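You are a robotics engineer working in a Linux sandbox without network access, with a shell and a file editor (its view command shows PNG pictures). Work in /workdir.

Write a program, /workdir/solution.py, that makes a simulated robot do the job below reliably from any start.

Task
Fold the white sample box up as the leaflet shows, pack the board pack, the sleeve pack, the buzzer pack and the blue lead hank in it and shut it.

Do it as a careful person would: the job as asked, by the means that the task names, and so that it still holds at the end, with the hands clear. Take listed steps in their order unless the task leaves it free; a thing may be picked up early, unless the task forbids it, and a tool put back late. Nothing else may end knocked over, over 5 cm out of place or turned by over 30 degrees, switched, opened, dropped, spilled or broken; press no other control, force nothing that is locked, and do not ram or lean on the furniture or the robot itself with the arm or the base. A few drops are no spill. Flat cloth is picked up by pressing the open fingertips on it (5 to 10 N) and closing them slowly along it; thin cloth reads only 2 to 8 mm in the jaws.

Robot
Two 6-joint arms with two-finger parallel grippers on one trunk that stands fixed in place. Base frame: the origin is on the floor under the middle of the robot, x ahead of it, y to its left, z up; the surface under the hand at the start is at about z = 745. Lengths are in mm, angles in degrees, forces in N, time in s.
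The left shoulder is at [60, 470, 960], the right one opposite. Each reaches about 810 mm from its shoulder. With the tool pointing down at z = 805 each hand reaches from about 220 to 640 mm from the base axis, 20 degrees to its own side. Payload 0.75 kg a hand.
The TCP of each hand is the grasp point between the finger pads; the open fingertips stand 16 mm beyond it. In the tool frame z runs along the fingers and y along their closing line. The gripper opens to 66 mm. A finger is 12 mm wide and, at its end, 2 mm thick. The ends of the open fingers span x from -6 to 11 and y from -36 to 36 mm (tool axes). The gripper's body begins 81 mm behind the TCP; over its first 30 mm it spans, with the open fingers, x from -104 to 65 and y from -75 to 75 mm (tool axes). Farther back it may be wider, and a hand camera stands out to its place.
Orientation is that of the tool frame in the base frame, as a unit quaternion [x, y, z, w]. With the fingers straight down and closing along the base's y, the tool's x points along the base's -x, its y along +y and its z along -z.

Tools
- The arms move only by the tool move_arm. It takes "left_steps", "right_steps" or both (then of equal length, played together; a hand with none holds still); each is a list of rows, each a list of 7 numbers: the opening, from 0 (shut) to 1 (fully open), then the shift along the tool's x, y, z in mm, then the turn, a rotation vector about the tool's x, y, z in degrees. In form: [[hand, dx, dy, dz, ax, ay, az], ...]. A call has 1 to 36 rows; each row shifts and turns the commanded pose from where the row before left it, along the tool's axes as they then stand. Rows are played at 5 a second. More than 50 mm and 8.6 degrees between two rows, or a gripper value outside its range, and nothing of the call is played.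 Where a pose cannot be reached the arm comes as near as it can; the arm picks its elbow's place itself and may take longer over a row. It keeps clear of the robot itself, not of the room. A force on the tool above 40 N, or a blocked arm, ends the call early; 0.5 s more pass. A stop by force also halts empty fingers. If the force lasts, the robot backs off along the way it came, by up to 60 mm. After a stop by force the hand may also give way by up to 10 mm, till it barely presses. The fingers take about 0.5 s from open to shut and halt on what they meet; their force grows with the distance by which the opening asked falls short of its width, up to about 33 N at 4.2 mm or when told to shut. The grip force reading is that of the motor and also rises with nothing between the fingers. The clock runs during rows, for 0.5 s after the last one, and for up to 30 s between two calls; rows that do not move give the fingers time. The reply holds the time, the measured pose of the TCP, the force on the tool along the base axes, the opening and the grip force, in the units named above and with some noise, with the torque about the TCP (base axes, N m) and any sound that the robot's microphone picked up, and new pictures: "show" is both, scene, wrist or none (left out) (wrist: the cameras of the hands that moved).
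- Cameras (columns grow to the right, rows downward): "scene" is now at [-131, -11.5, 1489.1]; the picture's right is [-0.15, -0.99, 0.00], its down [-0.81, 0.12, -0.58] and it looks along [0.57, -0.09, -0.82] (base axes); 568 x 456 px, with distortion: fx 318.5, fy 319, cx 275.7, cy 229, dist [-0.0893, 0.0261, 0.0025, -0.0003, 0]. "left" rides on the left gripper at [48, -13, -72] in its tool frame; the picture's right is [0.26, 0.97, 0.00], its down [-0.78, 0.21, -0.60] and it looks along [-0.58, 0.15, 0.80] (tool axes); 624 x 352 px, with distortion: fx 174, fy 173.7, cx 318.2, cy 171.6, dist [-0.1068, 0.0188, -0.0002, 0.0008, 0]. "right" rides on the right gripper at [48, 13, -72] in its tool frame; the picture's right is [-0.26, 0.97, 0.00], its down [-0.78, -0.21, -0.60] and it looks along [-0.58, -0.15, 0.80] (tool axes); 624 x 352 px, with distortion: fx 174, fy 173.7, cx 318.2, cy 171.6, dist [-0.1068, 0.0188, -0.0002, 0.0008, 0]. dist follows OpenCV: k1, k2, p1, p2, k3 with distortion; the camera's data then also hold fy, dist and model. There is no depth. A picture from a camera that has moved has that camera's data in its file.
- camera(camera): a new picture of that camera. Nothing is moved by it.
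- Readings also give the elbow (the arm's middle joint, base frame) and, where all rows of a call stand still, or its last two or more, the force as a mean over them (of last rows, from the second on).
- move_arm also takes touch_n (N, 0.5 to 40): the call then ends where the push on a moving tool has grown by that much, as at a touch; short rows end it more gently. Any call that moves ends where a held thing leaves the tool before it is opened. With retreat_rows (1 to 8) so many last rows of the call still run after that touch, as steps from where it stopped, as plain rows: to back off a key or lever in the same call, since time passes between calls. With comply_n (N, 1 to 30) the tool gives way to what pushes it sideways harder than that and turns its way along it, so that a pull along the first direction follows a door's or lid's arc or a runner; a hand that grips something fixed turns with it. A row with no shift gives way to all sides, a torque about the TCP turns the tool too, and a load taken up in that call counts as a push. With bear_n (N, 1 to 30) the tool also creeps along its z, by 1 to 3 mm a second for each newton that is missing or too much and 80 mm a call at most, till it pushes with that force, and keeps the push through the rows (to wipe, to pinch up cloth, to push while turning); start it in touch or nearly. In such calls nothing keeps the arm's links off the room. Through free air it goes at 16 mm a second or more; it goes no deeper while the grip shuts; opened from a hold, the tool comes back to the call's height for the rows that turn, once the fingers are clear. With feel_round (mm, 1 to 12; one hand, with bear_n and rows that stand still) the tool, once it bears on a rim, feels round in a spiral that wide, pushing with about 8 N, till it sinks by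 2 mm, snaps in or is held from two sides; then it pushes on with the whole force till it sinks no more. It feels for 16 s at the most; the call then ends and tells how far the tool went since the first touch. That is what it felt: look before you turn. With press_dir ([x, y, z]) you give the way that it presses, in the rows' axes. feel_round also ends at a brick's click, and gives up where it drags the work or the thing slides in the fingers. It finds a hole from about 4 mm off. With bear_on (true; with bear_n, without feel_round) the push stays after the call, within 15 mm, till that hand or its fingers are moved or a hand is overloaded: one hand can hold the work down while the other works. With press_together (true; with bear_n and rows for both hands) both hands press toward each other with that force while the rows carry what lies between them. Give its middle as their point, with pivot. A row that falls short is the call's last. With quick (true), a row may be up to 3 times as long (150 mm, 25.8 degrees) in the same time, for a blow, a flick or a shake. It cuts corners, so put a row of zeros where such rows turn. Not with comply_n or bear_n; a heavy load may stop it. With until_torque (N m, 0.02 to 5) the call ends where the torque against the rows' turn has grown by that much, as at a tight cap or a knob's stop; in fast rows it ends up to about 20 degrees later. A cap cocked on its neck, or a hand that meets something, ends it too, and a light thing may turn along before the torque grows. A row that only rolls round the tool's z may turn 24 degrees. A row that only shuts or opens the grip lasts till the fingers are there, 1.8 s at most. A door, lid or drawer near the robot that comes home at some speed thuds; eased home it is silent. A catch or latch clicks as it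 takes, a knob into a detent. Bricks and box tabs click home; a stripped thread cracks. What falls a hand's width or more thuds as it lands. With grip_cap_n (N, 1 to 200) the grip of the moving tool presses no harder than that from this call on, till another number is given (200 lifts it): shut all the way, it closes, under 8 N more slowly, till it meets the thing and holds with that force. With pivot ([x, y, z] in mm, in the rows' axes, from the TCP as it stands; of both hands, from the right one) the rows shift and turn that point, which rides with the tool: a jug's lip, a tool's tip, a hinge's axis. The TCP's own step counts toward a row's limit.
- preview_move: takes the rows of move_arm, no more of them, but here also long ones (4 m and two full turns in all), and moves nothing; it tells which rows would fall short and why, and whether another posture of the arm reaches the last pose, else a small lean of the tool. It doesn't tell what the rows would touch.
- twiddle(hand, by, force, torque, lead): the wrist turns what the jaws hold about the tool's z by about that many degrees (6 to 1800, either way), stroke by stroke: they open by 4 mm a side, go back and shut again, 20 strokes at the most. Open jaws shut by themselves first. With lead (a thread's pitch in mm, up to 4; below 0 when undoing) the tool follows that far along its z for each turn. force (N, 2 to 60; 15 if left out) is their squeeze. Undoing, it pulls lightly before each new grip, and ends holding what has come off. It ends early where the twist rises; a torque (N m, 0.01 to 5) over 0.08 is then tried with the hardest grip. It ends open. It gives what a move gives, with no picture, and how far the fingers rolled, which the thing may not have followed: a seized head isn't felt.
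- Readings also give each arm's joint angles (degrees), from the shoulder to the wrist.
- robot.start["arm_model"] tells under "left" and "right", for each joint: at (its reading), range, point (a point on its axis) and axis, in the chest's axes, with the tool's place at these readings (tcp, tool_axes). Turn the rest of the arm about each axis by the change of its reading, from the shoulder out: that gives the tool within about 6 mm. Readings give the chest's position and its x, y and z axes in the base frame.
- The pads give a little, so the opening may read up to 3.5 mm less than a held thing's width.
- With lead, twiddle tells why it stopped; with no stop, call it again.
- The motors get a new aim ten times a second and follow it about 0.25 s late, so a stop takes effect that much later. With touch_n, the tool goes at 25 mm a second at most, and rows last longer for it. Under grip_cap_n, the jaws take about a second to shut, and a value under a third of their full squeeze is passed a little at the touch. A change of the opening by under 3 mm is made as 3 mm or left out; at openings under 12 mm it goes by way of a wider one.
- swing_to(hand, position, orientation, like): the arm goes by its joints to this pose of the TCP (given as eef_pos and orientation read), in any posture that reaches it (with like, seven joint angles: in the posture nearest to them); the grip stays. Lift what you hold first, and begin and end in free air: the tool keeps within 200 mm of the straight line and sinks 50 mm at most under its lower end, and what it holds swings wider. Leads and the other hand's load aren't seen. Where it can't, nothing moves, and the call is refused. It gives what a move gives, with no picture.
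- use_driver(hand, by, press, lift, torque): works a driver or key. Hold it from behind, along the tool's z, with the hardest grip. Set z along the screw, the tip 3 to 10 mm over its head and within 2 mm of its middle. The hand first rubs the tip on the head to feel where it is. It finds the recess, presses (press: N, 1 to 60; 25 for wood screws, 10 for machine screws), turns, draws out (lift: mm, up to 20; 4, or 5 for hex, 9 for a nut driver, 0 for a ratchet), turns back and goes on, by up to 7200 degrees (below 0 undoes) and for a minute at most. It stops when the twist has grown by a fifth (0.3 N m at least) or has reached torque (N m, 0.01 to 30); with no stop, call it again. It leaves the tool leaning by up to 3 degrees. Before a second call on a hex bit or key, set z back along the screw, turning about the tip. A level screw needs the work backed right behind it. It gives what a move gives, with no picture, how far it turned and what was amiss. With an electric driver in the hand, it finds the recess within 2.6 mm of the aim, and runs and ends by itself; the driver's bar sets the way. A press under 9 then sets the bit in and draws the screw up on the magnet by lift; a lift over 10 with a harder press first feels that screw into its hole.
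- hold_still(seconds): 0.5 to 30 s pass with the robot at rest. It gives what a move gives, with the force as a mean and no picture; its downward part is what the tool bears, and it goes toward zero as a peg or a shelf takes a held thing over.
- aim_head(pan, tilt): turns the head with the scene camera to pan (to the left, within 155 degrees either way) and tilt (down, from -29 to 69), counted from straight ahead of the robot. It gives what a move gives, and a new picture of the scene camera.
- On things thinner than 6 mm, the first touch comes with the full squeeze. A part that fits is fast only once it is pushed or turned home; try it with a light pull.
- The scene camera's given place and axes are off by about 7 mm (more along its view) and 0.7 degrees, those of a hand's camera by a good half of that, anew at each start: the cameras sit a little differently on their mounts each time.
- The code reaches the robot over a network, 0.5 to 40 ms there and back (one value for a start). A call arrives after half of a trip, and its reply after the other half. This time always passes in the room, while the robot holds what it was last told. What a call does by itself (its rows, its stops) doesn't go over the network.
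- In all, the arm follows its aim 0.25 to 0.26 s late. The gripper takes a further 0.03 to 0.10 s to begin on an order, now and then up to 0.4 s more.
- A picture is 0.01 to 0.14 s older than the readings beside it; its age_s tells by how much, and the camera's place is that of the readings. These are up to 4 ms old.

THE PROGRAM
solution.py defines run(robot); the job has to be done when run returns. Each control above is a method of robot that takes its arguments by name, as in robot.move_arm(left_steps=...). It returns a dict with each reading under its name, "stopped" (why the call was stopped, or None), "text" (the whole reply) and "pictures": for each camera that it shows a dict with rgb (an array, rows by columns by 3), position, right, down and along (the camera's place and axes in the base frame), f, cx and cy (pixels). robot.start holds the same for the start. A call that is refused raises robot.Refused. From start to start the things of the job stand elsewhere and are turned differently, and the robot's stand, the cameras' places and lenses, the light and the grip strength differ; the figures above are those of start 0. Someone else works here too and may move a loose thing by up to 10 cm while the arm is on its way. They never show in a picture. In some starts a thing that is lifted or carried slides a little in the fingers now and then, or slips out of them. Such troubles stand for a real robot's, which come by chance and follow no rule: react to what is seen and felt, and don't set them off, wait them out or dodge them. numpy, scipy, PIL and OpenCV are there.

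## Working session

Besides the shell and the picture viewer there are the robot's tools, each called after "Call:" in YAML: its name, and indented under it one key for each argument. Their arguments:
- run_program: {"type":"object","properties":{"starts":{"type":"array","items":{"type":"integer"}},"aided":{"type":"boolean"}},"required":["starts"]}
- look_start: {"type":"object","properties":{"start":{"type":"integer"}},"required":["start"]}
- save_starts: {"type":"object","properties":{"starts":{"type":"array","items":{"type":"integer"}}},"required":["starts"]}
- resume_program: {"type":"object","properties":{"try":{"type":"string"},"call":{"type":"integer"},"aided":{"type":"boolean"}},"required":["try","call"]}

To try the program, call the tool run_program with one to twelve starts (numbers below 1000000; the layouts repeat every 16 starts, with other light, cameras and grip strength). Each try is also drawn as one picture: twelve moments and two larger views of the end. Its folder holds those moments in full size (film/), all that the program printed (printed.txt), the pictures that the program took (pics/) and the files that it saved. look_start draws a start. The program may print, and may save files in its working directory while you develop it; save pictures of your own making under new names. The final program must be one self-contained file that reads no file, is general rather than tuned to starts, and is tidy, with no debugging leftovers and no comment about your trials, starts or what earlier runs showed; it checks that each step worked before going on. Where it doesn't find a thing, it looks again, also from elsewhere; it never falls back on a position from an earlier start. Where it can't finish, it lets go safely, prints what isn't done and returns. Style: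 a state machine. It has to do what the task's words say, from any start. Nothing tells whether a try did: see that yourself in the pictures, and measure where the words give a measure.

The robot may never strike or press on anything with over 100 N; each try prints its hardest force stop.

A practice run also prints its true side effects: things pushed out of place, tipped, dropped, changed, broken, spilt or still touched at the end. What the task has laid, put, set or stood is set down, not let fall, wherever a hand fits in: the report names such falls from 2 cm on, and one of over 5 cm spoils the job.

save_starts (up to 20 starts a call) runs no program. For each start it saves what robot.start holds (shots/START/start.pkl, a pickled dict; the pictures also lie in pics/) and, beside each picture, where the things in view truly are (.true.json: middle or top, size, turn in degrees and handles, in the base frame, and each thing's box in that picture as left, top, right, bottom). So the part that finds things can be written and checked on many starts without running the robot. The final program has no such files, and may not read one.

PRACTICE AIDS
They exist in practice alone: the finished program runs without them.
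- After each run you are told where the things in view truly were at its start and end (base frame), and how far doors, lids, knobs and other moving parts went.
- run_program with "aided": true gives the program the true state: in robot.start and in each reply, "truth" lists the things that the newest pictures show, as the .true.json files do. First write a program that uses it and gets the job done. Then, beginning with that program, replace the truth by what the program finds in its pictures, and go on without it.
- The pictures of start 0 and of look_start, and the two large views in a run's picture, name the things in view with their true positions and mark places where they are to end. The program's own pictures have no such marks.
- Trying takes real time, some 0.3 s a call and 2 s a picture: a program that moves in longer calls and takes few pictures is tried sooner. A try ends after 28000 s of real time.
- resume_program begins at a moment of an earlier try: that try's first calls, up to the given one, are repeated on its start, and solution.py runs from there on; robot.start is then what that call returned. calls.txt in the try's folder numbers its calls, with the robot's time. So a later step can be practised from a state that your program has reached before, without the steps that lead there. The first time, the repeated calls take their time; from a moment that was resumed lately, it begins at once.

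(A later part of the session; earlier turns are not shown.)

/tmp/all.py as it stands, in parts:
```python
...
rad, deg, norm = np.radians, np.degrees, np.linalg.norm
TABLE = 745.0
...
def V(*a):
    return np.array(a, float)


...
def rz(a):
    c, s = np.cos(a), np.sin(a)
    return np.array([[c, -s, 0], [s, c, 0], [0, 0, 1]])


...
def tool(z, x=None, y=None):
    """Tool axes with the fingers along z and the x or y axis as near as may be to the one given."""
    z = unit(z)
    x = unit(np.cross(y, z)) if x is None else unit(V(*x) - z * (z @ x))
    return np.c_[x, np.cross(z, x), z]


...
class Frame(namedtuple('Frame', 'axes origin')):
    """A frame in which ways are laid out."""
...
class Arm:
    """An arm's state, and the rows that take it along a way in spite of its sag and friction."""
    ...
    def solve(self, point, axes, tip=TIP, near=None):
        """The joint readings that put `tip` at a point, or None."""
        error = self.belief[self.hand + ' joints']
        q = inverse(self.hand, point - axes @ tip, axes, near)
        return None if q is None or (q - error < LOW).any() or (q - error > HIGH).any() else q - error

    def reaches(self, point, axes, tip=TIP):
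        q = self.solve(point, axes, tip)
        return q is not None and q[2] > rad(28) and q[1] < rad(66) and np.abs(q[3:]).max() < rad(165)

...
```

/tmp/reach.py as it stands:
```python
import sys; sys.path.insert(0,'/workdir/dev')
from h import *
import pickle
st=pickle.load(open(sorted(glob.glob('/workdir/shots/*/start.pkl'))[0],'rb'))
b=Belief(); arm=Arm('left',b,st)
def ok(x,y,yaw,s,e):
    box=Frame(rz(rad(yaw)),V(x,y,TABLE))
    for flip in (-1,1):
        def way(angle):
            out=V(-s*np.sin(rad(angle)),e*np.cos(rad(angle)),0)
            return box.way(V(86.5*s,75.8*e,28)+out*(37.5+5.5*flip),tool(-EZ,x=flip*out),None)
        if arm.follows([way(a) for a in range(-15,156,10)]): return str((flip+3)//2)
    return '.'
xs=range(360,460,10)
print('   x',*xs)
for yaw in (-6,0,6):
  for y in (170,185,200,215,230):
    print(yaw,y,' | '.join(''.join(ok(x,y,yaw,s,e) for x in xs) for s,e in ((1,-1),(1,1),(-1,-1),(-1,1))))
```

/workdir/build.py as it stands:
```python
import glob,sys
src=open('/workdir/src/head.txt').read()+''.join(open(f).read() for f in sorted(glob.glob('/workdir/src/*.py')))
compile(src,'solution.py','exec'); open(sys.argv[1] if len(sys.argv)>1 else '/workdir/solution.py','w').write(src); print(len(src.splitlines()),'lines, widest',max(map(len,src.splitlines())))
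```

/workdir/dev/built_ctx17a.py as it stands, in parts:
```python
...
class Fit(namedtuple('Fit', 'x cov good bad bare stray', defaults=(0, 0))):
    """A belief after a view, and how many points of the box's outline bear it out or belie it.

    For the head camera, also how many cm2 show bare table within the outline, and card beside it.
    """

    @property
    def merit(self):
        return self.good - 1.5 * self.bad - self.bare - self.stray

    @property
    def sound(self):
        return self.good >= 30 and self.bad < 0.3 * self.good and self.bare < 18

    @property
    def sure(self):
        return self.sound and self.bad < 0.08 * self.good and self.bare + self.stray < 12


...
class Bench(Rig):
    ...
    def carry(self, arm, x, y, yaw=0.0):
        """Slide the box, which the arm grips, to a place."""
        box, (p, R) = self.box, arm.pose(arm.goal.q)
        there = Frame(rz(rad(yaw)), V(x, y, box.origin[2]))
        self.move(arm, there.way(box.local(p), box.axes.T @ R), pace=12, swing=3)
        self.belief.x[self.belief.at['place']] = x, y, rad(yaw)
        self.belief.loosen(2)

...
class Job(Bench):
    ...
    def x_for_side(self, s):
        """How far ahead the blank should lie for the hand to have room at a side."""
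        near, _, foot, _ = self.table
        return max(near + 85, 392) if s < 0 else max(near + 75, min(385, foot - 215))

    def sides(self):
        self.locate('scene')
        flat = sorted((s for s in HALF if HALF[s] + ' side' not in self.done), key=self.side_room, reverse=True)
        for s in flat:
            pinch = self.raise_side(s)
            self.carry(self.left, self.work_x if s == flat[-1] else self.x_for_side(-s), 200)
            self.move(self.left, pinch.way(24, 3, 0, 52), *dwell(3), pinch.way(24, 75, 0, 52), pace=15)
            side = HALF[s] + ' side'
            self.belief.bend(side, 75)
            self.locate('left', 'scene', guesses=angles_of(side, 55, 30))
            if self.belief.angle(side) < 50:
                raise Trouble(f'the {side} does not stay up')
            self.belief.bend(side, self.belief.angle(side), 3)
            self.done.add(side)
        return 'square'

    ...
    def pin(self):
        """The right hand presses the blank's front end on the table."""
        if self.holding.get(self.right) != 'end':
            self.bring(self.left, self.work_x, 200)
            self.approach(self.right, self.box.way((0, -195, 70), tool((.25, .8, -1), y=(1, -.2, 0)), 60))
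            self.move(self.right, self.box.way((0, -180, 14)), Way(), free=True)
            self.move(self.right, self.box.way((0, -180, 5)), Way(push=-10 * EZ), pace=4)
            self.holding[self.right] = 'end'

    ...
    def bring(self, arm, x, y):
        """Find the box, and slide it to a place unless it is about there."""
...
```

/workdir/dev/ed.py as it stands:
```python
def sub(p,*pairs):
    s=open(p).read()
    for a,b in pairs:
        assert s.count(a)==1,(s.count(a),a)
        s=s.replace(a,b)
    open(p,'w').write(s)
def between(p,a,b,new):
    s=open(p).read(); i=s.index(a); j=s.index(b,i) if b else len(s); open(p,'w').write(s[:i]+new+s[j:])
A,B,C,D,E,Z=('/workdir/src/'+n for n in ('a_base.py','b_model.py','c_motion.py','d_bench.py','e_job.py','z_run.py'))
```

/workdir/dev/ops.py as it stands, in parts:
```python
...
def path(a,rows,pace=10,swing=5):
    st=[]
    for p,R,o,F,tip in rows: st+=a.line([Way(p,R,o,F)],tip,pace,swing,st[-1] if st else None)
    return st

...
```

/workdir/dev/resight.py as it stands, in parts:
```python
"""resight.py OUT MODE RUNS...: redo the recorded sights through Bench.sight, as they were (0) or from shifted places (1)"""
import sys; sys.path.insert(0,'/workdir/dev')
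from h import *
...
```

```bash
cd /workdir && cat >> /tmp/reach.py <<'EOF'
print('pin')
R=Arm('right',b,st); A=tool((.25,.8,-1),y=(1,-.2,0))
for yaw in (-7,0,7):
  for y in (200,215,230,245,255):
    row=''
    for x in xs:
        box=Frame(rz(rad(yaw)),V(x,y,TABLE)); W=[box.way(p,A) for p in ((0,-195,70),(0,-180,14),(0,-180,5))]
        row+='R' if all(R.reaches(w.point,w.axes) for w in W) else 's' if all(R.solve(w.point,w.axes) is not None for w in W) else '.'
    print(yaw,y,row)
EOF
python3 /tmp/reach.py | sed -n '/pin/,$p' | paste - - - - -
```

```text
pin	-7 200 RRRRRRRRRR	-7 215 RRRRRRRRRR	-7 230 RRRRRRRRRR	-7 245 RRRRRRRRRR
-7 255 RRRRRRRRRR	0 200 RRRRRRRRRR	0 215 RRRRRRRRRR	0 230 RRRRRRRRRR	0 245 RRRRRRRRRR
0 255 RRRRRRRRRR	7 200 RRRRRRRRRR	7 215 RRRRRRRRRR	7 230 RRRRRRRRRR	7 245 RRRRRRRRRR
7 255 RRRRRRRRRR				
```

```bash
cd /workdir && python3 - <<'EOF'
import sys; sys.path.insert(0,'/workdir/dev')
from ed import *
sub(E,("""    @property
    def lid_slope(self):
""","""    @property
    def ears_place(self):
        \"\"\"Where the left hand reaches all four ears: the farther ahead the box lies, the farther to the left.\"\"\"
        return self.work_x, self.work_x - 178

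    @property
    def lid_slope(self):
"""),
("self.carry(self.left, self.work_x if s == flat[-1] else self.x_for_side(-s), 200)","self.carry(self.left, *(self.ears_place if s == flat[-1] else (self.x_for_side(-s), 200)))"),
("self.bring(self.left, self.work_x, 200)","self.bring(self.left, *self.ears_place)"))
EOF
python3 build.py && cp solution.py dev/built_ctx17b.py && rm -rf /tmp/src_ctx17b && cp -r src /tmp/src_ctx17b && diff dev/built_ctx17a.py solution.py; python3 -c "
import json,glob
print([ (s,s%16) for s in (987203,988413,989603,990813,992003,993213)])"
```

```text
1915 lines, widest 120
1259a1260,1264
>     def ears_place(self):
>         """Where the left hand reaches all four ears: the farther ahead the box lies, the farther to the left."""
>         return self.work_x, self.work_x - 178
> 
>     @property
1340c1345
<             self.carry(self.left, self.work_x if s == flat[-1] else self.x_for_side(-s), 200)
---
>             self.carry(self.left, *(self.ears_place if s == flat[-1] else (self.x_for_side(-s), 200)))
1377c1382
<             self.bring(self.left, self.work_x, 200)
---
>             self.bring(self.left, *self.ears_place)
[(987203, 3), (988413, 13), (989603, 3), (990813, 13), (992003, 3), (993213, 13)]
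```

Call:
run_program:
  starts: [987203,988413,989603,990813,992003,993213,994404,995606,996807,998009,999210,965212]
  aided: false

```text
start 987203: the program ran to its end; ended at 830 s after 326 calls; force stops 0; side effects: none; picture: runs/124_start987203/film.png
truly, at the start (base frame, mm): white sample box middle [496.0, 202.0, 746.0], turned -4.0 degrees; board pack middle [576.0, -38.0, 755.0], turned -151.0 degrees; white sample box inside top [496.0, 203.0, 748.0], turned -4.0 degrees; sleeve pack middle [391.0, -178.0, 754.0], turned 65.0 degrees; buzzer pack middle [554.0, -271.0, 754.0], turned 6.0 degrees; blue lead hank middle [474.0, -107.0, 755.0], turned 128.0 degrees; white sample box left front ear middle [377.0, 105.0, 746.0], turned to -0.0 degrees (shut 90.0, open 0.0); white sample box left side middle [384.0, 210.0, 746.0], turned to -0.0 degrees (shut 90.0, open 0.0); white sample box front wall middle [488.0, 97.0, 746.0], turned to -0.0 degrees (shut 90.0, open 0.0); white sample box wall top middle [486.0, 68.0, 746.0], turned to -0.0 degrees (shut 90.0, open 0.0); white sample box inner wall middle [484.0, 40.0, 746.0], turned to -0.0 degrees (shut 90.0, open 0.0); white sample box left back ear middle [392.0, 314.0, 746.0], turned to 0.0 degrees (shut 90.0, open 0.0); white sample box back wall middle [503.0, 306.0, 746.0], turned to -0.0 degrees (shut 90.0, open 0.0); white sample box right front ear middle [600.0, 89.0, 746.0], turned to -0.0 degrees (shut 90.0, open 0.0); white sample box right side middle [608.0, 194.0, 746.0], turned to -0.0 degrees (shut 90.0, open 0.0); white sample box left lid wing middle [409.0, 416.0, 746.0], turned to 0.0 degrees (shut 90.0, open 0.0)
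truly, at the end (base frame, mm): white sample box middle [391.0, -24.0, 746.0], turned -1.0 degrees; board pack middle [423.0, 8.0, 758.0], turned 179.0 degrees; white sample box inside top [391.0, -23.0, 748.0], turned -1.0 degrees; sleeve pack middle [350.0, 7.0, 757.0], turned 0.0 degrees; buzzer pack middle [426.0, -46.0, 757.0], turned 0.0 degrees; white sample box wall top middle [390.0, -100.0, 798.0], turned to 87.6 degrees (shut 90.0, open 0.0); white sample box left front ear middle [333.0, -100.0, 772.0], turned to 89.6 degrees (shut 90.0, open 0.0); white sample box front wall middle [390.0, -104.0, 772.0], turned to 89.4 degrees (shut 90.0, open 0.0); white sample box inner wall middle [390.0, -97.0, 773.0], turned to 91.5 degrees (shut 90.0, open 0.0); white sample box left back ear middle [334.0, 52.0, 772.0], turned to 89.5 degrees (shut 90.0, open 0.0); white sample box back wall middle [392.0, 56.0, 772.0], turned to 87.6 degrees (shut 90.0, open 0.0)
truly, parts that move: white sample box left front ear turns from 90 (shut) to 0 (open) degrees: -0 at the start, -53.5 to 141.5 on the way, 89.6 at the end; white sample box left side turns from 90 (shut) to 0 (open) degrees: -0 at the start, -0 to 153.1 on the way, 90 at the end; white sample box front wall turns from 90 (shut) to 0 (open) degrees: -0 at the start, -2.4 to 90.5 on the way, 89.4 at the end; white sample box wall top turns from 90 (shut) to 0 (open) degrees: -0 at the start, -0.2 to 88.1 on the way, 87.6 at the end; white sample box inner wall turns from 90 (shut) to 0 (open) degrees: -0 at the start, -0 to 117.4 on the way, 91.5 at the end; white sample box left back ear turns from 90 (shut) to 0 (open) degrees: 0 at the start, -53.4 to 144.5 on the way, 89.5 at the end; white sample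 box back wall turns from 90 (shut) to 0 (open) degrees: -0 at the start, -0.8 to 90.5 on the way, 87.6 at the end; white sample box right front ear turns from 90 (shut) to 0 (open) degrees: -0 at the start, -40.6 to 148.5 on the way, 89.6 at the end

start 988413: the program ran to its end; ended at 871 s after 343 calls; force stops 0; side effects: none; picture: runs/124_start988413/film.png
truly, at the start (base frame, mm): white sample box middle [486.0, 340.0, 746.0], turned 13.0 degrees; board pack middle [460.0, -228.0, 755.0], turned 62.0 degrees; white sample box inside top [486.0, 341.0, 748.0], turned 13.0 degrees; sleeve pack middle [437.0, 85.0, 754.0], turned 168.0 degrees; buzzer pack middle [609.0, -79.0, 754.0], turned 88.0 degrees; blue lead hank middle [470.0, -88.0, 755.0], turned -127.0 degrees; white sample box left front ear middle [401.0, 212.0, 746.0], turned to -0.0 degrees (shut 90.0, open 0.0); white sample box left side middle [377.0, 314.0, 746.0], turned to 0.0 degrees (shut 90.0, open 0.0); white sample box front wall middle [510.0, 238.0, 746.0], turned to -0.0 degrees (shut 90.0, open 0.0); white sample box wall top middle [517.0, 210.0, 746.0], turned to -0.0 degrees (shut 90.0, open 0.0); white sample box inner wall middle [523.0, 182.0, 746.0], turned to -0.0 degrees (shut 90.0, open 0.0); white sample box left back ear middle [353.0, 416.0, 746.0], turned to 0.0 degrees (shut 90.0, open 0.0); white sample box back wall middle [462.0, 442.0, 746.0], turned to -0.0 degrees (shut 90.0, open 0.0); white sample box right front ear middle [619.0, 263.0, 746.0], turned to -0.0 degrees (shut 90.0, open 0.0); white sample box right side middle [595.0, 366.0, 746.0], turned to -0.0 degrees (shut 90.0, open 0.0); white sample box left lid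 wing middle [339.0, 518.0, 746.0], turned to 0.0 degrees (shut 90.0, open 0.0)
truly, at the end (base frame, mm): white sample box middle [410.0, -25.0, 746.0], turned -1.0 degrees; board pack middle [444.0, 6.0, 758.0], turned 0.0 degrees; white sample box inside top [410.0, -23.0, 748.0], turned -1.0 degrees; sleeve pack middle [377.0, 4.0, 757.0], turned 179.0 degrees; buzzer pack middle [449.0, -53.0, 757.0], turned 178.0 degrees; blue lead hank middle [378.0, -52.0, 758.0], turned -180.0 degrees; white sample box wall top middle [409.0, -101.0, 798.0], turned to 89.3 degrees (shut 90.0, open 0.0); white sample box left front ear middle [351.0, -99.0, 772.0], turned to 89.6 degrees (shut 90.0, open 0.0); white sample box front wall middle [409.0, -104.0, 772.0], turned to 89.4 degrees (shut 90.0, open 0.0); white sample box inner wall middle [409.0, -97.0, 772.0], turned to 89.9 degrees (shut 90.0, open 0.0); white sample box left back ear middle [354.0, 53.0, 772.0], turned to 89.5 degrees (shut 90.0, open 0.0); white sample box back wall middle [412.0, 55.0, 772.0], turned to 87.6 degrees (shut 90.0, open 0.0)
truly, parts that move: white sample box left front ear turns from 90 (shut) to 0 (open) degrees: -0 at the start, -48.7 to 142.4 on the way, 89.6 at the end; white sample box left side turns from 90 (shut) to 0 (open) degrees: 0 at the start, 0 to 153.4 on the way, 89.6 at the end; white sample box front wall turns from 90 (shut) to 0 (open) degrees: -0 at the start, -2.2 to 90 on the way, 89.4 at the end; white sample box wall top turns from 90 (shut) to 0 (open) degrees: -0 at the start, -0.2 to 89.5 on the way, 89.3 at the end; white sample box inner wall turns from 90 (shut) to 0 (open) degrees: -0 at the start, -0 to 109.9 on the way, 89.9 at the end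; white sample box left back ear turns from 90 (shut) to 0 (open) degrees: 0 at the start, -49.1 to 146 on the way, 89.5 at the end; white sample box back wall turns from 90 (shut) to 0 (open) degrees: -0 at the start, -1.1 to 90.5 on the way, 87.6 at the end; white sample box right front ear turns from 90 (shut) to 0 (open) degrees: -0 at the start, -40.2 to 148.7 on the way, 89.6 at the end

start 989603: the program ran to its end; ended at 815 s after 314 calls; force stops 0; side effects: none; picture: runs/124_start989603/film.png
truly, at the start (base frame, mm): white sample box middle [496.0, 202.0, 746.0], turned -4.0 degrees; board pack middle [576.0, -38.0, 755.0], turned -151.0 degrees; white sample box inside top [496.0, 203.0, 748.0], turned -4.0 degrees; sleeve pack middle [391.0, -178.0, 754.0], turned 65.0 degrees; buzzer pack middle [554.0, -271.0, 754.0], turned 6.0 degrees; blue lead hank middle [474.0, -107.0, 755.0], turned 128.0 degrees; white sample box left front ear middle [377.0, 105.0, 746.0], turned to -0.0 degrees (shut 90.0, open 0.0); white sample box left side middle [384.0, 210.0, 746.0], turned to -0.0 degrees (shut 90.0, open 0.0); white sample box front wall middle [488.0, 97.0, 746.0], turned to -0.0 degrees (shut 90.0, open 0.0); white sample box wall top middle [486.0, 68.0, 746.0], turned to -0.0 degrees (shut 90.0, open 0.0); white sample box inner wall middle [484.0, 40.0, 746.0], turned to -0.0 degrees (shut 90.0, open 0.0); white sample box left back ear middle [392.0, 314.0, 746.0], turned to 0.0 degrees (shut 90.0, open 0.0); white sample box back wall middle [503.0, 306.0, 746.0], turned to -0.0 degrees (shut 90.0, open 0.0); white sample box right front ear middle [600.0, 89.0, 746.0], turned to -0.0 degrees (shut 90.0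, open 0.0); white sample box right side middle [608.0, 194.0, 746.0], turned to -0.0 degrees (shut 90.0, open 0.0); white sample box left lid wing middle [409.0, 416.0, 746.0], turned to 0.0 degrees (shut 90.0, open 0.0)
truly, at the end (base frame, mm): white sample box middle [403.0, -25.0, 746.0], turned -2.0 degrees; board pack middle [433.0, 5.0, 758.0], turned 179.0 degrees; white sample box inside top [403.0, -23.0, 748.0], turned -2.0 degrees; sleeve pack middle [367.0, 8.0, 757.0], turned -2.0 degrees; buzzer pack middle [438.0, -49.0, 757.0], turned 0.0 degrees; blue lead hank middle [366.0, -51.0, 758.0], turned 178.0 degrees; white sample box wall top middle [400.0, -101.0, 798.0], turned to 89.3 degrees (shut 90.0, open 0.0); white sample box left front ear middle [343.0, -98.0, 772.0], turned to 89.6 degrees (shut 90.0, open 0.0); white sample box front wall middle [400.0, -104.0, 772.0], turned to 89.4 degrees (shut 90.0, open 0.0); white sample box inner wall middle [400.0, -97.0, 772.0], turned to 89.9 degrees (shut 90.0, open 0.0); white sample box left back ear middle [348.0, 54.0, 772.0], turned to 89.5 degrees (shut 90.0, open 0.0); white sample box back wall middle [406.0, 56.0, 772.0], turned to 87.6 degrees (shut 90.0, open 0.0)
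truly, parts that move: white sample box left front ear turns from 90 (shut) to 0 (open) degrees: -0 at the start, -54.6 to 140.9 on the way, 89.6 at the end; white sample box left side turns from 90 (shut) to 0 (open) degrees: -0 at the start, -0 to 153.5 on the way, 89.9 at the end; white sample box front wall turns from 90 (shut) to 0 (open) degrees: -0 at the start, -3 to 90.3 on the way, 89.4 at the end; white sample box wall top turns from 90 (shut) to 0 (open) degrees: -0 at the start, -0.2 to 89.8 on the way, 89.3 at the end; white sample box inner wall turns from 90 (shut) to 0 (open) degrees: -0 at the start, -0 to 111.5 on the way, 89.9 at the end; white sample box left back ear turns from 90 (shut) to 0 (open) degrees: 0 at the start, -54.5 to 144.5 on the way, 89.5 at the end; white sample box back wall turns from 90 (shut) to 0 (open) degrees: -0 at the start, -1.1 to 90.5 on the way, 87.6 at the end; white sample box right front ear turns from 90 (shut) to 0 (open) degrees: -0 at the start, -47.5 to 148.4 on the way, 89.6 at the end

start 990813: the program ran to its end; ended at 860 s after 337 calls; force stops 0; side effects: none; picture: runs/124_start990813/film.png
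truly, at the start (base frame, mm): white sample box middle [486.0, 340.0, 746.0], turned 13.0 degrees; board pack middle [460.0, -228.0, 755.0], turned 62.0 degrees; white sample box inside top [486.0, 341.0, 748.0], turned 13.0 degrees; sleeve pack middle [437.0, 85.0, 754.0], turned 168.0 degrees; buzzer pack middle [609.0, -79.0, 754.0], turned 88.0 degrees; blue lead hank middle [470.0, -88.0, 755.0], turned -127.0 degrees; white sample box left front ear middle [401.0, 212.0, 746.0], turned to -0.0 degrees (shut 90.0, open 0.0); white sample box left side middle [377.0, 314.0, 746.0], turned to 0.0 degrees (shut 90.0, open 0.0); white sample box front wall middle [510.0, 238.0, 746.0], turned to -0.0 degrees (shut 90.0, open 0.0); white sample box wall top middle [517.0, 210.0, 746.0], turned to -0.0 degrees (shut 90.0, open 0.0); white sample box inner wall middle [523.0, 182.0, 746.0], turned to -0.0 degrees (shut 90.0, open 0.0); white sample box left back ear middle [353.0, 416.0, 746.0], turned to 0.0 degrees (shut 90.0, open 0.0); white sample box back wall middle [462.0, 442.0, 746.0], turned to -0.0 degrees (shut 90.0, open 0.0); white sample box right front ear middle [619.0, 263.0, 746.0], turned to -0.0 degrees (shut 90.0, open 0.0); white sample box right side middle [595.0, 366.0, 746.0], turned to -0.0 degrees (shut 90.0, open 0.0); white sample box left lid wing middle [339.0, 518.0, 746.0], turned to 0.0 degrees (shut 90.0, open 0.0)
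truly, at the end (base frame, mm): white sample box middle [409.0, -21.0, 746.0], turned -1.0 degrees; board pack middle [439.0, 10.0, 758.0], turned -2.0 degrees; white sample box inside top [409.0, -20.0, 748.0], turned -1.0 degrees; sleeve pack middle [373.0, 11.0, 757.0], turned 179.0 degrees; buzzer pack middle [447.0, -45.0, 757.0], turned 179.0 degrees; blue lead hank middle [375.0, -45.0, 758.0], turned 177.0 degrees; white sample box wall top middle [408.0, -97.0, 797.0], turned to 91.7 degrees (shut 90.0, open 0.0); white sample box left front ear middle [350.0, -96.0, 772.0], turned to 89.6 degrees (shut 90.0, open 0.0); white sample box front wall middle [407.0, -101.0, 772.0], turned to 89.4 degrees (shut 90.0, open 0.0); white sample box inner wall middle [408.0, -94.0, 772.0], turned to 87.5 degrees (shut 90.0, open 0.0); white sample box left back ear middle [352.0, 55.0, 772.0], turned to 89.5 degrees (shut 90.0, open 0.0); white sample box back wall middle [410.0, 58.0, 772.0], turned to 88.1 degrees (shut 90.0, open 0.0)
truly, parts that move: white sample box left front ear turns from 90 (shut) to 0 (open) degrees: -0 at the start, -39.8 to 143.2 on the way, 89.6 at the end; white sample box left side turns from 90 (shut) to 0 (open) degrees: 0 at the start, 0 to 151.1 on the way, 89.6 at the end; white sample box front wall turns from 90 (shut) to 0 (open) degrees: -0 at the start, -2.4 to 90.2 on the way, 89.4 at the end; white sample box wall top turns from 90 (shut) to 0 (open) degrees: -0 at the start, -0.2 to 92 on the way, 91.7 at the end; white sample box inner wall turns from 90 (shut) to 0 (open) degrees: -0 at the start, -0 to 110.9 on the way, 87.5 at the end; white sample box left back ear turns from 90 (shut) to 0 (open) degrees: 0 at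 the start, -40.2 to 144.8 on the way, 89.5 at the end; white sample box back wall turns from 90 (shut) to 0 (open) degrees: -0 at the start, -0.8 to 90.5 on the way, 88.1 at the end; white sample box right front ear turns from 90 (shut) to 0 (open) degrees: -0 at the start, -50.1 to 147.8 on the way, 89.6 at the end

start 992003: the program ran to its end; ended at 834 s after 322 calls; force stops 0; side effects: none; picture: runs/124_start992003/film.png
truly, at the start (base frame, mm): white sample box middle [496.0, 202.0, 746.0], turned -4.0 degrees; board pack middle [576.0, -38.0, 755.0], turned -151.0 degrees; white sample box inside top [496.0, 203.0, 748.0], turned -4.0 degrees; sleeve pack middle [391.0, -178.0, 754.0], turned 65.0 degrees; buzzer pack middle [554.0, -271.0, 754.0], turned 6.0 degrees; blue lead hank middle [474.0, -107.0, 755.0], turned 128.0 degrees; white sample box left front ear middle [377.0, 105.0, 746.0], turned to -0.0 degrees (shut 90.0, open 0.0); white sample box left side middle [384.0, 210.0, 746.0], turned to -0.0 degrees (shut 90.0, open 0.0); white sample box front wall middle [488.0, 97.0, 746.0], turned to -0.0 degrees (shut 90.0, open 0.0); white sample box wall top middle [486.0, 68.0, 746.0], turned to -0.0 degrees (shut 90.0, open 0.0); white sample box inner wall middle [484.0, 40.0, 746.0], turned to -0.0 degrees (shut 90.0, open 0.0); white sample box left back ear middle [392.0, 314.0, 746.0], turned to 0.0 degrees (shut 90.0, open 0.0); white sample box back wall middle [503.0, 306.0, 746.0], turned to -0.0 degrees (shut 90.0, open 0.0)
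truly, at the end (base frame, mm): white sample box middle [401.0, -19.0, 746.0], turned -3.0 degrees; board pack middle [436.0, 11.0, 758.0], turned 176.0 degrees; white sample box inside top [401.0, -18.0, 748.0], turned -3.0 degrees; sleeve pack middle [365.0, 13.0, 757.0], turned -2.0 degrees; buzzer pack middle [438.0, -44.0, 757.0], turned -3.0 degrees; white sample box wall top middle [397.0, -95.0, 798.0], turned to 88.6 degrees (shut 90.0, open 0.0); white sample box left front ear middle [339.0, -92.0, 772.0], turned to 89.6 degrees (shut 90.0, open 0.0); white sample box front wall middle [396.0, -99.0, 772.0], turned to 89.4 degrees (shut 90.0, open 0.0); white sample box inner wall middle [397.0, -91.0, 773.0], turned to 90.6 degrees (shut 90.0, open 0.0); white sample box right front ear middle [454.0, -98.0, 772.0], turned to 89.6 degrees (shut 90.0, open 0.0); white sample box left back ear middle [347.0, 60.0, 772.0], turned to 89.5 degrees (shut 90.0, open 0.0); white sample box back wall middle [405.0, 61.0, 772.0], turned to 87.8 degrees (shut 90.0, open 0.0)
truly, parts that move: white sample box left front ear turns from 90 (shut) to 0 (open) degrees: -0 at the start, -53.8 to 142.6 on the way, 89.6 at the end; white sample box left side turns from 90 (shut) to 0 (open) degrees: -0 at the start, -0 to 153.2 on the way, 89.6 at the end; white sample box front wall turns from 90 (shut) to 0 (open) degrees: -0 at the start, -1.4 to 90.5 on the way, 89.4 at the end; white sample box wall top turns from 90 (shut) to 0 (open) degrees: -0 at the start, -0.2 to 88.9 on the way, 88.6 at the end; white sample box inner wall turns from 90 (shut) to 0 (open) degrees: -0 at the start, -0.1 to 111 on the way, 90.6 at the end; white sample box left back ear turns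 from 90 (shut) to 0 (open) degrees: 0 at the start, -53.8 to 143.8 on the way, 89.5 at the end; white sample box back wall turns from 90 (shut) to 0 (open) degrees: -0 at the start, -0.7 to 90.5 on the way, 87.8 at the end; white sample box left lid wing turns from 90 (shut) to 0 (open) degrees: 0 at the start, 0 to 156.6 on the way, 92 at the end

start 993213: the program ran to its end; ended at 858 s after 339 calls; force stops 0; side effects: none; picture: runs/124_start993213/film.png
truly, at the start (base frame, mm): white sample box middle [486.0, 340.0, 746.0], turned 13.0 degrees; board pack middle [460.0, -228.0, 755.0], turned 62.0 degrees; white sample box inside top [485.0, 342.0, 748.0], turned 13.0 degrees; sleeve pack middle [437.0, 86.0, 754.0], turned 168.0 degrees; buzzer pack middle [609.0, -79.0, 754.0], turned 88.0 degrees; blue lead hank middle [470.0, -88.0, 755.0], turned -127.0 degrees; white sample box left side middle [377.0, 314.0, 746.0], turned to 0.0 degrees (shut 90.0, open 0.0); white sample box left front ear middle [401.0, 212.0, 746.0], turned to -0.0 degrees (shut 90.0, open 0.0); white sample box front wall middle [510.0, 238.0, 746.0], turned to -0.0 degrees (shut 90.0, open 0.0); white sample box left back ear middle [353.0, 416.0, 746.0], turned to 0.0 degrees (shut 90.0, open 0.0); white sample box back wall middle [462.0, 442.0, 746.0], turned to -0.0 degrees (shut 90.0, open 0.0); white sample box wall top middle [517.0, 210.0, 746.0], turned to -0.0 degrees (shut 90.0, open 0.0); white sample box inner wall middle [523.0, 182.0, 746.0], turned to -0.0 degrees (shut 90.0, open 0.0); white sample box right side middle [595.0, 366.0, 746.0], turned to -0.0 degrees (shut 90.0, open 0.0); white sample box right front ear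 middle [619.0, 264.0, 746.0], turned to -0.0 degrees (shut 90.0, open 0.0); white sample box right back ear middle [571.0, 467.0, 746.0], turned to 0.0 degrees (shut 90.0, open 0.0)
truly, at the end (base frame, mm): white sample box middle [403.0, -22.0, 746.0], turned -2.0 degrees; board pack middle [431.0, 8.0, 758.0], turned -1.0 degrees; white sample box inside top [403.0, -20.0, 748.0], turned -2.0 degrees; sleeve pack middle [365.0, 11.0, 757.0], turned 179.0 degrees; buzzer pack middle [440.0, -48.0, 757.0], turned -3.0 degrees; blue lead hank middle [369.0, -44.0, 758.0], turned 178.0 degrees; white sample box wall top middle [400.0, -98.0, 797.0], turned to 91.2 degrees (shut 90.0, open 0.0); white sample box left front ear middle [343.0, -95.0, 772.0], turned to 89.6 degrees (shut 90.0, open 0.0); white sample box front wall middle [400.0, -101.0, 772.0], turned to 89.4 degrees (shut 90.0, open 0.0); white sample box inner wall middle [400.0, -94.0, 772.0], turned to 88.0 degrees (shut 90.0, open 0.0); white sample box left back ear middle [348.0, 56.0, 772.0], turned to 89.6 degrees (shut 90.0, open 0.0); white sample box back wall middle [406.0, 57.0, 772.0], turned to 89.8 degrees (shut 90.0, open 0.0)
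truly, parts that move: white sample box left side turns from 90 (shut) to 0 (open) degrees: 0 at the start, 0 to 153.4 on the way, 89.5 at the end; white sample box left front ear turns from 90 (shut) to 0 (open) degrees: -0 at the start, -48.5 to 141.1 on the way, 89.6 at the end; white sample box front wall turns from 90 (shut) to 0 (open) degrees: -0 at the start, -2 to 90.4 on the way, 89.4 at the end; white sample box left back ear turns from 90 (shut) to 0 (open) degrees: 0 at the start, -48.9 to 144.4 on the way, 89.6 at the end; white sample box back wall turns from 90 (shut) to 0 (open) degrees: -0 at the start, -1.2 to 90.5 on the way, 89.8 at the end; white sample box wall top turns from 90 (shut) to 0 (open) degrees: -0 at the start, -0.2 to 91.5 on the way, 91.2 at the end; white sample box inner wall turns from 90 (shut) to 0 (open) degrees: -0 at the start, -0.1 to 109.9 on the way, 88 at the end; white sample box right side turns from 90 (shut) to 0 (open) degrees: -0 at the start, -0 to 152.6 on the way, 90.1 at the end

start 994404: the program ran to its end; ended at 835 s after 325 calls; force stops 0; side effects: none; picture: runs/124_start994404/film.png
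truly, at the start (base frame, mm): white sample box middle [375.0, 219.0, 746.0], turned 20.0 degrees; board pack middle [312.0, -40.0, 755.0], turned 61.0 degrees; white sample box inside top [375.0, 220.0, 748.0], turned 20.0 degrees; sleeve pack middle [549.0, -122.0, 754.0], turned 86.0 degrees; buzzer pack middle [477.0, -52.0, 754.0], turned -164.0 degrees; blue lead hank middle [338.0, -173.0, 755.0], turned -64.0 degrees; white sample box left side middle [270.0, 180.0, 746.0], turned to 0.0 degrees (shut 90.0, open 0.0); white sample box left front ear middle [307.0, 81.0, 746.0], turned to -0.0 degrees (shut 90.0, open 0.0); white sample box front wall middle [412.0, 121.0, 746.0], turned to -0.0 degrees (shut 90.0, open 0.0); white sample box wall top middle [422.0, 93.0, 746.0], turned to -0.0 degrees (shut 90.0, open 0.0); white sample box inner wall middle [432.0, 67.0, 746.0], turned to -0.0 degrees (shut 90.0, open 0.0); white sample box left back ear middle [234.0, 277.0, 746.0], turned to 0.0 degrees (shut 90.0, open 0.0); white sample box back wall middle [339.0, 317.0, 746.0], turned to -0.0 degrees (shut 90.0, open 0.0); white sample box right side middle [480.0, 258.0, 746.0], turned to -0.0 degrees (shut 90.0, open 0.0); white sample box right front ear middle [517.0, 159.0, 746.0], turned to -0.0 degrees (shut 90.0, open 0.0); white sample box right back ear middle [444.0, 356.0, 746.0], turned to 0.0 degrees (shut 90.0, open 0.0)
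truly, at the end (base frame, mm): white sample box middle [375.0, -24.0, 746.0], turned -1.0 degrees; board pack middle [409.0, 8.0, 758.0], turned -1.0 degrees; white sample box inside top [375.0, -22.0, 748.0], turned -1.0 degrees; sleeve pack middle [340.0, 7.0, 757.0], turned 0.0 degrees; buzzer pack middle [412.0, -49.0, 757.0], turned -180.0 degrees; blue lead hank middle [342.0, -47.0, 758.0], turned -1.0 degrees; white sample box wall top middle [374.0, -100.0, 798.0], turned to 88.1 degrees (shut 90.0, open 0.0); white sample box left front ear middle [317.0, -99.0, 772.0], turned to 89.6 degrees (shut 90.0, open 0.0); white sample box front wall middle [374.0, -103.0, 772.0], turned to 89.4 degrees (shut 90.0, open 0.0); white sample box inner wall middle [374.0, -96.0, 773.0], turned to 91.1 degrees (shut 90.0, open 0.0); white sample box left back ear middle [318.0, 53.0, 772.0], turned to 89.5 degrees (shut 90.0, open 0.0); white sample box back wall middle [376.0, 56.0, 772.0], turned to 87.7 degrees (shut 90.0, open 0.0)
truly, parts that move: white sample box left side turns from 90 (shut) to 0 (open) degrees: 0 at the start, 0 to 153.6 on the way, 90 at the end; white sample box left front ear turns from 90 (shut) to 0 (open) degrees: -0 at the start, -54.9 to 142 on the way, 89.6 at the end; white sample box front wall turns from 90 (shut) to 0 (open) degrees: -0 at the start, -2.2 to 90.5 on the way, 89.4 at the end; white sample box wall top turns from 90 (shut) to 0 (open) degrees: -0 at the start, -0.2 to 89.8 on the way, 88.1 at the end; white sample box inner wall turns from 90 (shut) to 0 (open) degrees: -0 at the start, -0 to 111.3 on the way, 91.1 at the end; white sample box left back ear turns from 90 (shut) to 0 (open) degrees: 0 at the start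, -54.9 to 144.6 on the way, 89.5 at the end; white sample box back wall turns from 90 (shut) to 0 (open) degrees: -0 at the start, -1.2 to 90.5 on the way, 87.7 at the end; white sample box right side turns from 90 (shut) to 0 (open) degrees: -0 at the start, -0 to 153.3 on the way, 89.9 at the end

start 995606: the program ran to its end; ended at 934 s after 378 calls; force stops 2, the hardest at 40 N; side effects: none; picture: runs/124_start995606/film.png
truly, at the start (base frame, mm): white sample box middle [463.0, 254.0, 746.0], turned 30.0 degrees; board pack middle [422.0, -187.0, 755.0], turned -51.0 degrees; white sample box inside top [462.0, 256.0, 748.0], turned 30.0 degrees; sleeve pack middle [350.0, -21.0, 754.0], turned 14.0 degrees; buzzer pack middle [475.0, -26.0, 754.0], turned -137.0 degrees; blue lead hank middle [601.0, -41.0, 755.0], turned -11.0 degrees; white sample box left side middle [366.0, 197.0, 746.0], turned to 0.0 degrees (shut 90.0, open 0.0); white sample box back wall middle [410.0, 344.0, 746.0], turned to -0.0 degrees (shut 90.0, open 0.0); white sample box left back ear middle [313.0, 287.0, 746.0], turned to 0.0 degrees (shut 90.0, open 0.0); white sample box front wall middle [516.0, 164.0, 746.0], turned to -0.0 degrees (shut 90.0, open 0.0); white sample box left front ear middle [419.0, 107.0, 746.0], turned to -0.0 degrees (shut 90.0, open 0.0); white sample box wall top middle [530.0, 139.0, 746.0], turned to -0.0 degrees (shut 90.0, open 0.0); white sample box right side middle [560.0, 311.0, 746.0], turned to -0.0 degrees (shut 90.0, open 0.0); white sample box inner wall middle [545.0, 114.0, 746.0], turned to -0.0 degrees (shut 90.0, open 0.0); white sample box right back ear middle [507.0, 401.0, 746.0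], turned to 0.0 degrees (shut 90.0, open 0.0); white sample box lid middle [360.0, 430.0, 746.0], turned to -0.0 degrees (shut 90.0, open 0.0)
truly, at the end (base frame, mm): white sample box middle [376.0, -21.0, 746.0], turned 0.0 degrees; board pack middle [409.0, 7.0, 758.0], turned -1.0 degrees; white sample box inside top [376.0, -20.0, 748.0], turned 0.0 degrees; sleeve pack middle [342.0, 6.0, 757.0], turned 1.0 degrees; buzzer pack middle [418.0, -48.0, 757.0], turned -177.0 degrees; blue lead hank middle [345.0, -48.0, 758.0], turned 1.0 degrees; white sample box wall top middle [376.0, -97.0, 797.0], turned to 91.3 degrees (shut 90.0, open 0.0); white sample box left front ear middle [319.0, -97.0, 772.0], turned to 89.6 degrees (shut 90.0, open 0.0); white sample box front wall middle [376.0, -101.0, 772.0], turned to 89.4 degrees (shut 90.0, open 0.0); white sample box inner wall middle [376.0, -93.0, 772.0], turned to 87.9 degrees (shut 90.0, open 0.0); white sample box left back ear middle [318.0, 55.0, 772.0], turned to 89.5 degrees (shut 90.0, open 0.0); white sample box back wall middle [376.0, 59.0, 772.0], turned to 87.7 degrees (shut 90.0, open 0.0)
truly, parts that move: white sample box left side turns from 90 (shut) to 0 (open) degrees: 0 at the start, 0 to 155.9 on the way, 89.7 at the end; white sample box back wall turns from 90 (shut) to 0 (open) degrees: -0 at the start, -1.3 to 90.5 on the way, 87.7 at the end; white sample box left back ear turns from 90 (shut) to 0 (open) degrees: 0 at the start, -62.6 to 144.9 on the way, 89.5 at the end; white sample box front wall turns from 90 (shut) to 0 (open) degrees: -0 at the start, -2.5 to 90.2 on the way, 89.4 at the end; white sample box left front ear turns from 90 (shut) to 0 (open) degrees: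 -0 at the start, -62.6 to 142 on the way, 89.6 at the end; white sample box wall top turns from 90 (shut) to 0 (open) degrees: -0 at the start, -0.2 to 91.6 on the way, 91.3 at the end; white sample box right side turns from 90 (shut) to 0 (open) degrees: -0 at the start, -0 to 151.9 on the way, 89.9 at the end; white sample box inner wall turns from 90 (shut) to 0 (open) degrees: -0 at the start, -0.1 to 114.3 on the way, 87.9 at the end
sides: a move ended early: stopped in row 5 (left hand): the force on the tool passed its limit at 40 N (the readings are from after the stop); the commanded pose is now the measured one
square: a move ended early: stopped in row 22 (left hand): the force on the tool passed its limit at 40 N (the readings are from after the stop); the commanded pose is now the measured one

start 996807: the program ran to its end; ended at 838 s after 337 calls; force stops 0; side effects: none; picture: runs/124_start996807/film.png
truly, at the start (base frame, mm): white sample box middle [449.0, 90.0, 746.0], turned -29.0 degrees; board pack middle [576.0, -375.0, 755.0], turned 55.0 degrees; white sample box inside top [450.0, 92.0, 748.0], turned -29.0 degrees; sleeve pack middle [345.0, -306.0, 754.0], turned 106.0 degrees; buzzer pack middle [543.0, -116.0, 754.0], turned 150.0 degrees; blue lead hank middle [551.0, -270.0, 755.0], turned -45.0 degrees; white sample box left front ear middle [300.0, 54.0, 746.0], turned to -0.0 degrees (shut 90.0, open 0.0); white sample box left side middle [351.0, 145.0, 746.0], turned to -0.0 degrees (shut 90.0, open 0.0); white sample box front wall middle [398.0, -1.0, 746.0], turned to -0.0 degrees (shut 90.0, open 0.0); white sample box wall top middle [384.0, -26.0, 746.0], turned to -0.0 degrees (shut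 90.0, open 0.0); white sample box inner wall middle [370.0, -51.0, 746.0], turned to -0.0 degrees (shut 90.0, open 0.0); white sample box left back ear middle [403.0, 236.0, 746.0], turned to 0.0 degrees (shut 90.0, open 0.0); white sample box right front ear middle [495.0, -56.0, 746.0], turned to -0.0 degrees (shut 90.0, open 0.0); white sample box back wall middle [501.0, 182.0, 746.0], turned to -0.0 degrees (shut 90.0, open 0.0); white sample box right side middle [547.0, 35.0, 746.0], turned to 0.0 degrees (shut 90.0, open 0.0); white sample box right back ear middle [598.0, 126.0, 746.0], turned to 0.0 degrees (shut 90.0, open 0.0)
truly, at the end (base frame, mm): white sample box middle [378.0, -27.0, 746.0], turned -1.0 degrees; board pack middle [409.0, 4.0, 758.0], turned 0.0 degrees; white sample box inside top [378.0, -25.0, 748.0], turned -1.0 degrees; sleeve pack middle [341.0, 5.0, 757.0], turned 177.0 degrees; buzzer pack middle [415.0, -52.0, 757.0], turned 178.0 degrees; blue lead hank middle [344.0, -50.0, 758.0], turned -1.0 degrees; white sample box wall top middle [377.0, -103.0, 798.0], turned to 88.9 degrees (shut 90.0, open 0.0); white sample box left front ear middle [319.0, -102.0, 772.0], turned to 89.6 degrees (shut 90.0, open 0.0); white sample box front wall middle [377.0, -106.0, 772.0], turned to 89.4 degrees (shut 90.0, open 0.0); white sample box inner wall middle [377.0, -99.0, 773.0], turned to 90.3 degrees (shut 90.0, open 0.0); white sample box left back ear middle [322.0, 50.0, 772.0], turned to 89.5 degrees (shut 90.0, open 0.0); white sample box back wall middle [380.0, 53.0, 772.0], turned to 87.6 degrees (shut 90.0, open 0.0)
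truly, parts that move: white sample box left front ear turns from 90 (shut) to 0 (open) degrees: -0 at the start, -55.4 to 144.7 on the way, 89.6 at the end; white sample box left side turns from 90 (shut) to 0 (open) degrees: -0 at the start, -0 to 154 on the way, 89.7 at the end; white sample box front wall turns from 90 (shut) to 0 (open) degrees: -0 at the start, -2 to 90.3 on the way, 89.4 at the end; white sample box wall top turns from 90 (shut) to 0 (open) degrees: -0 at the start, -0.2 to 89.1 on the way, 88.9 at the end; white sample box inner wall turns from 90 (shut) to 0 (open) degrees: -0 at the start, -0.1 to 111.2 on the way, 90.3 at the end; white sample box left back ear turns from 90 (shut) to 0 (open) degrees: 0 at the start, -55.5 to 143.8 on the way, 89.5 at the end; white sample box right front ear turns from 90 (shut) to 0 (open) degrees: -0 at the start, -49.5 to 147.7 on the way, 89.6 at the end; white sample box back wall turns from 90 (shut) to 0 (open) degrees: -0 at the start, -1.2 to 90.5 on the way, 87.6 at the end
fill: a move ended early: stopped in row 9 (right hand): the held thing left the tool; the commanded pose is now the measured one

start 998009: the program ran to its end; ended at 810 s after 307 calls; force stops 0; side effects: none; picture: runs/124_start998009/film.png
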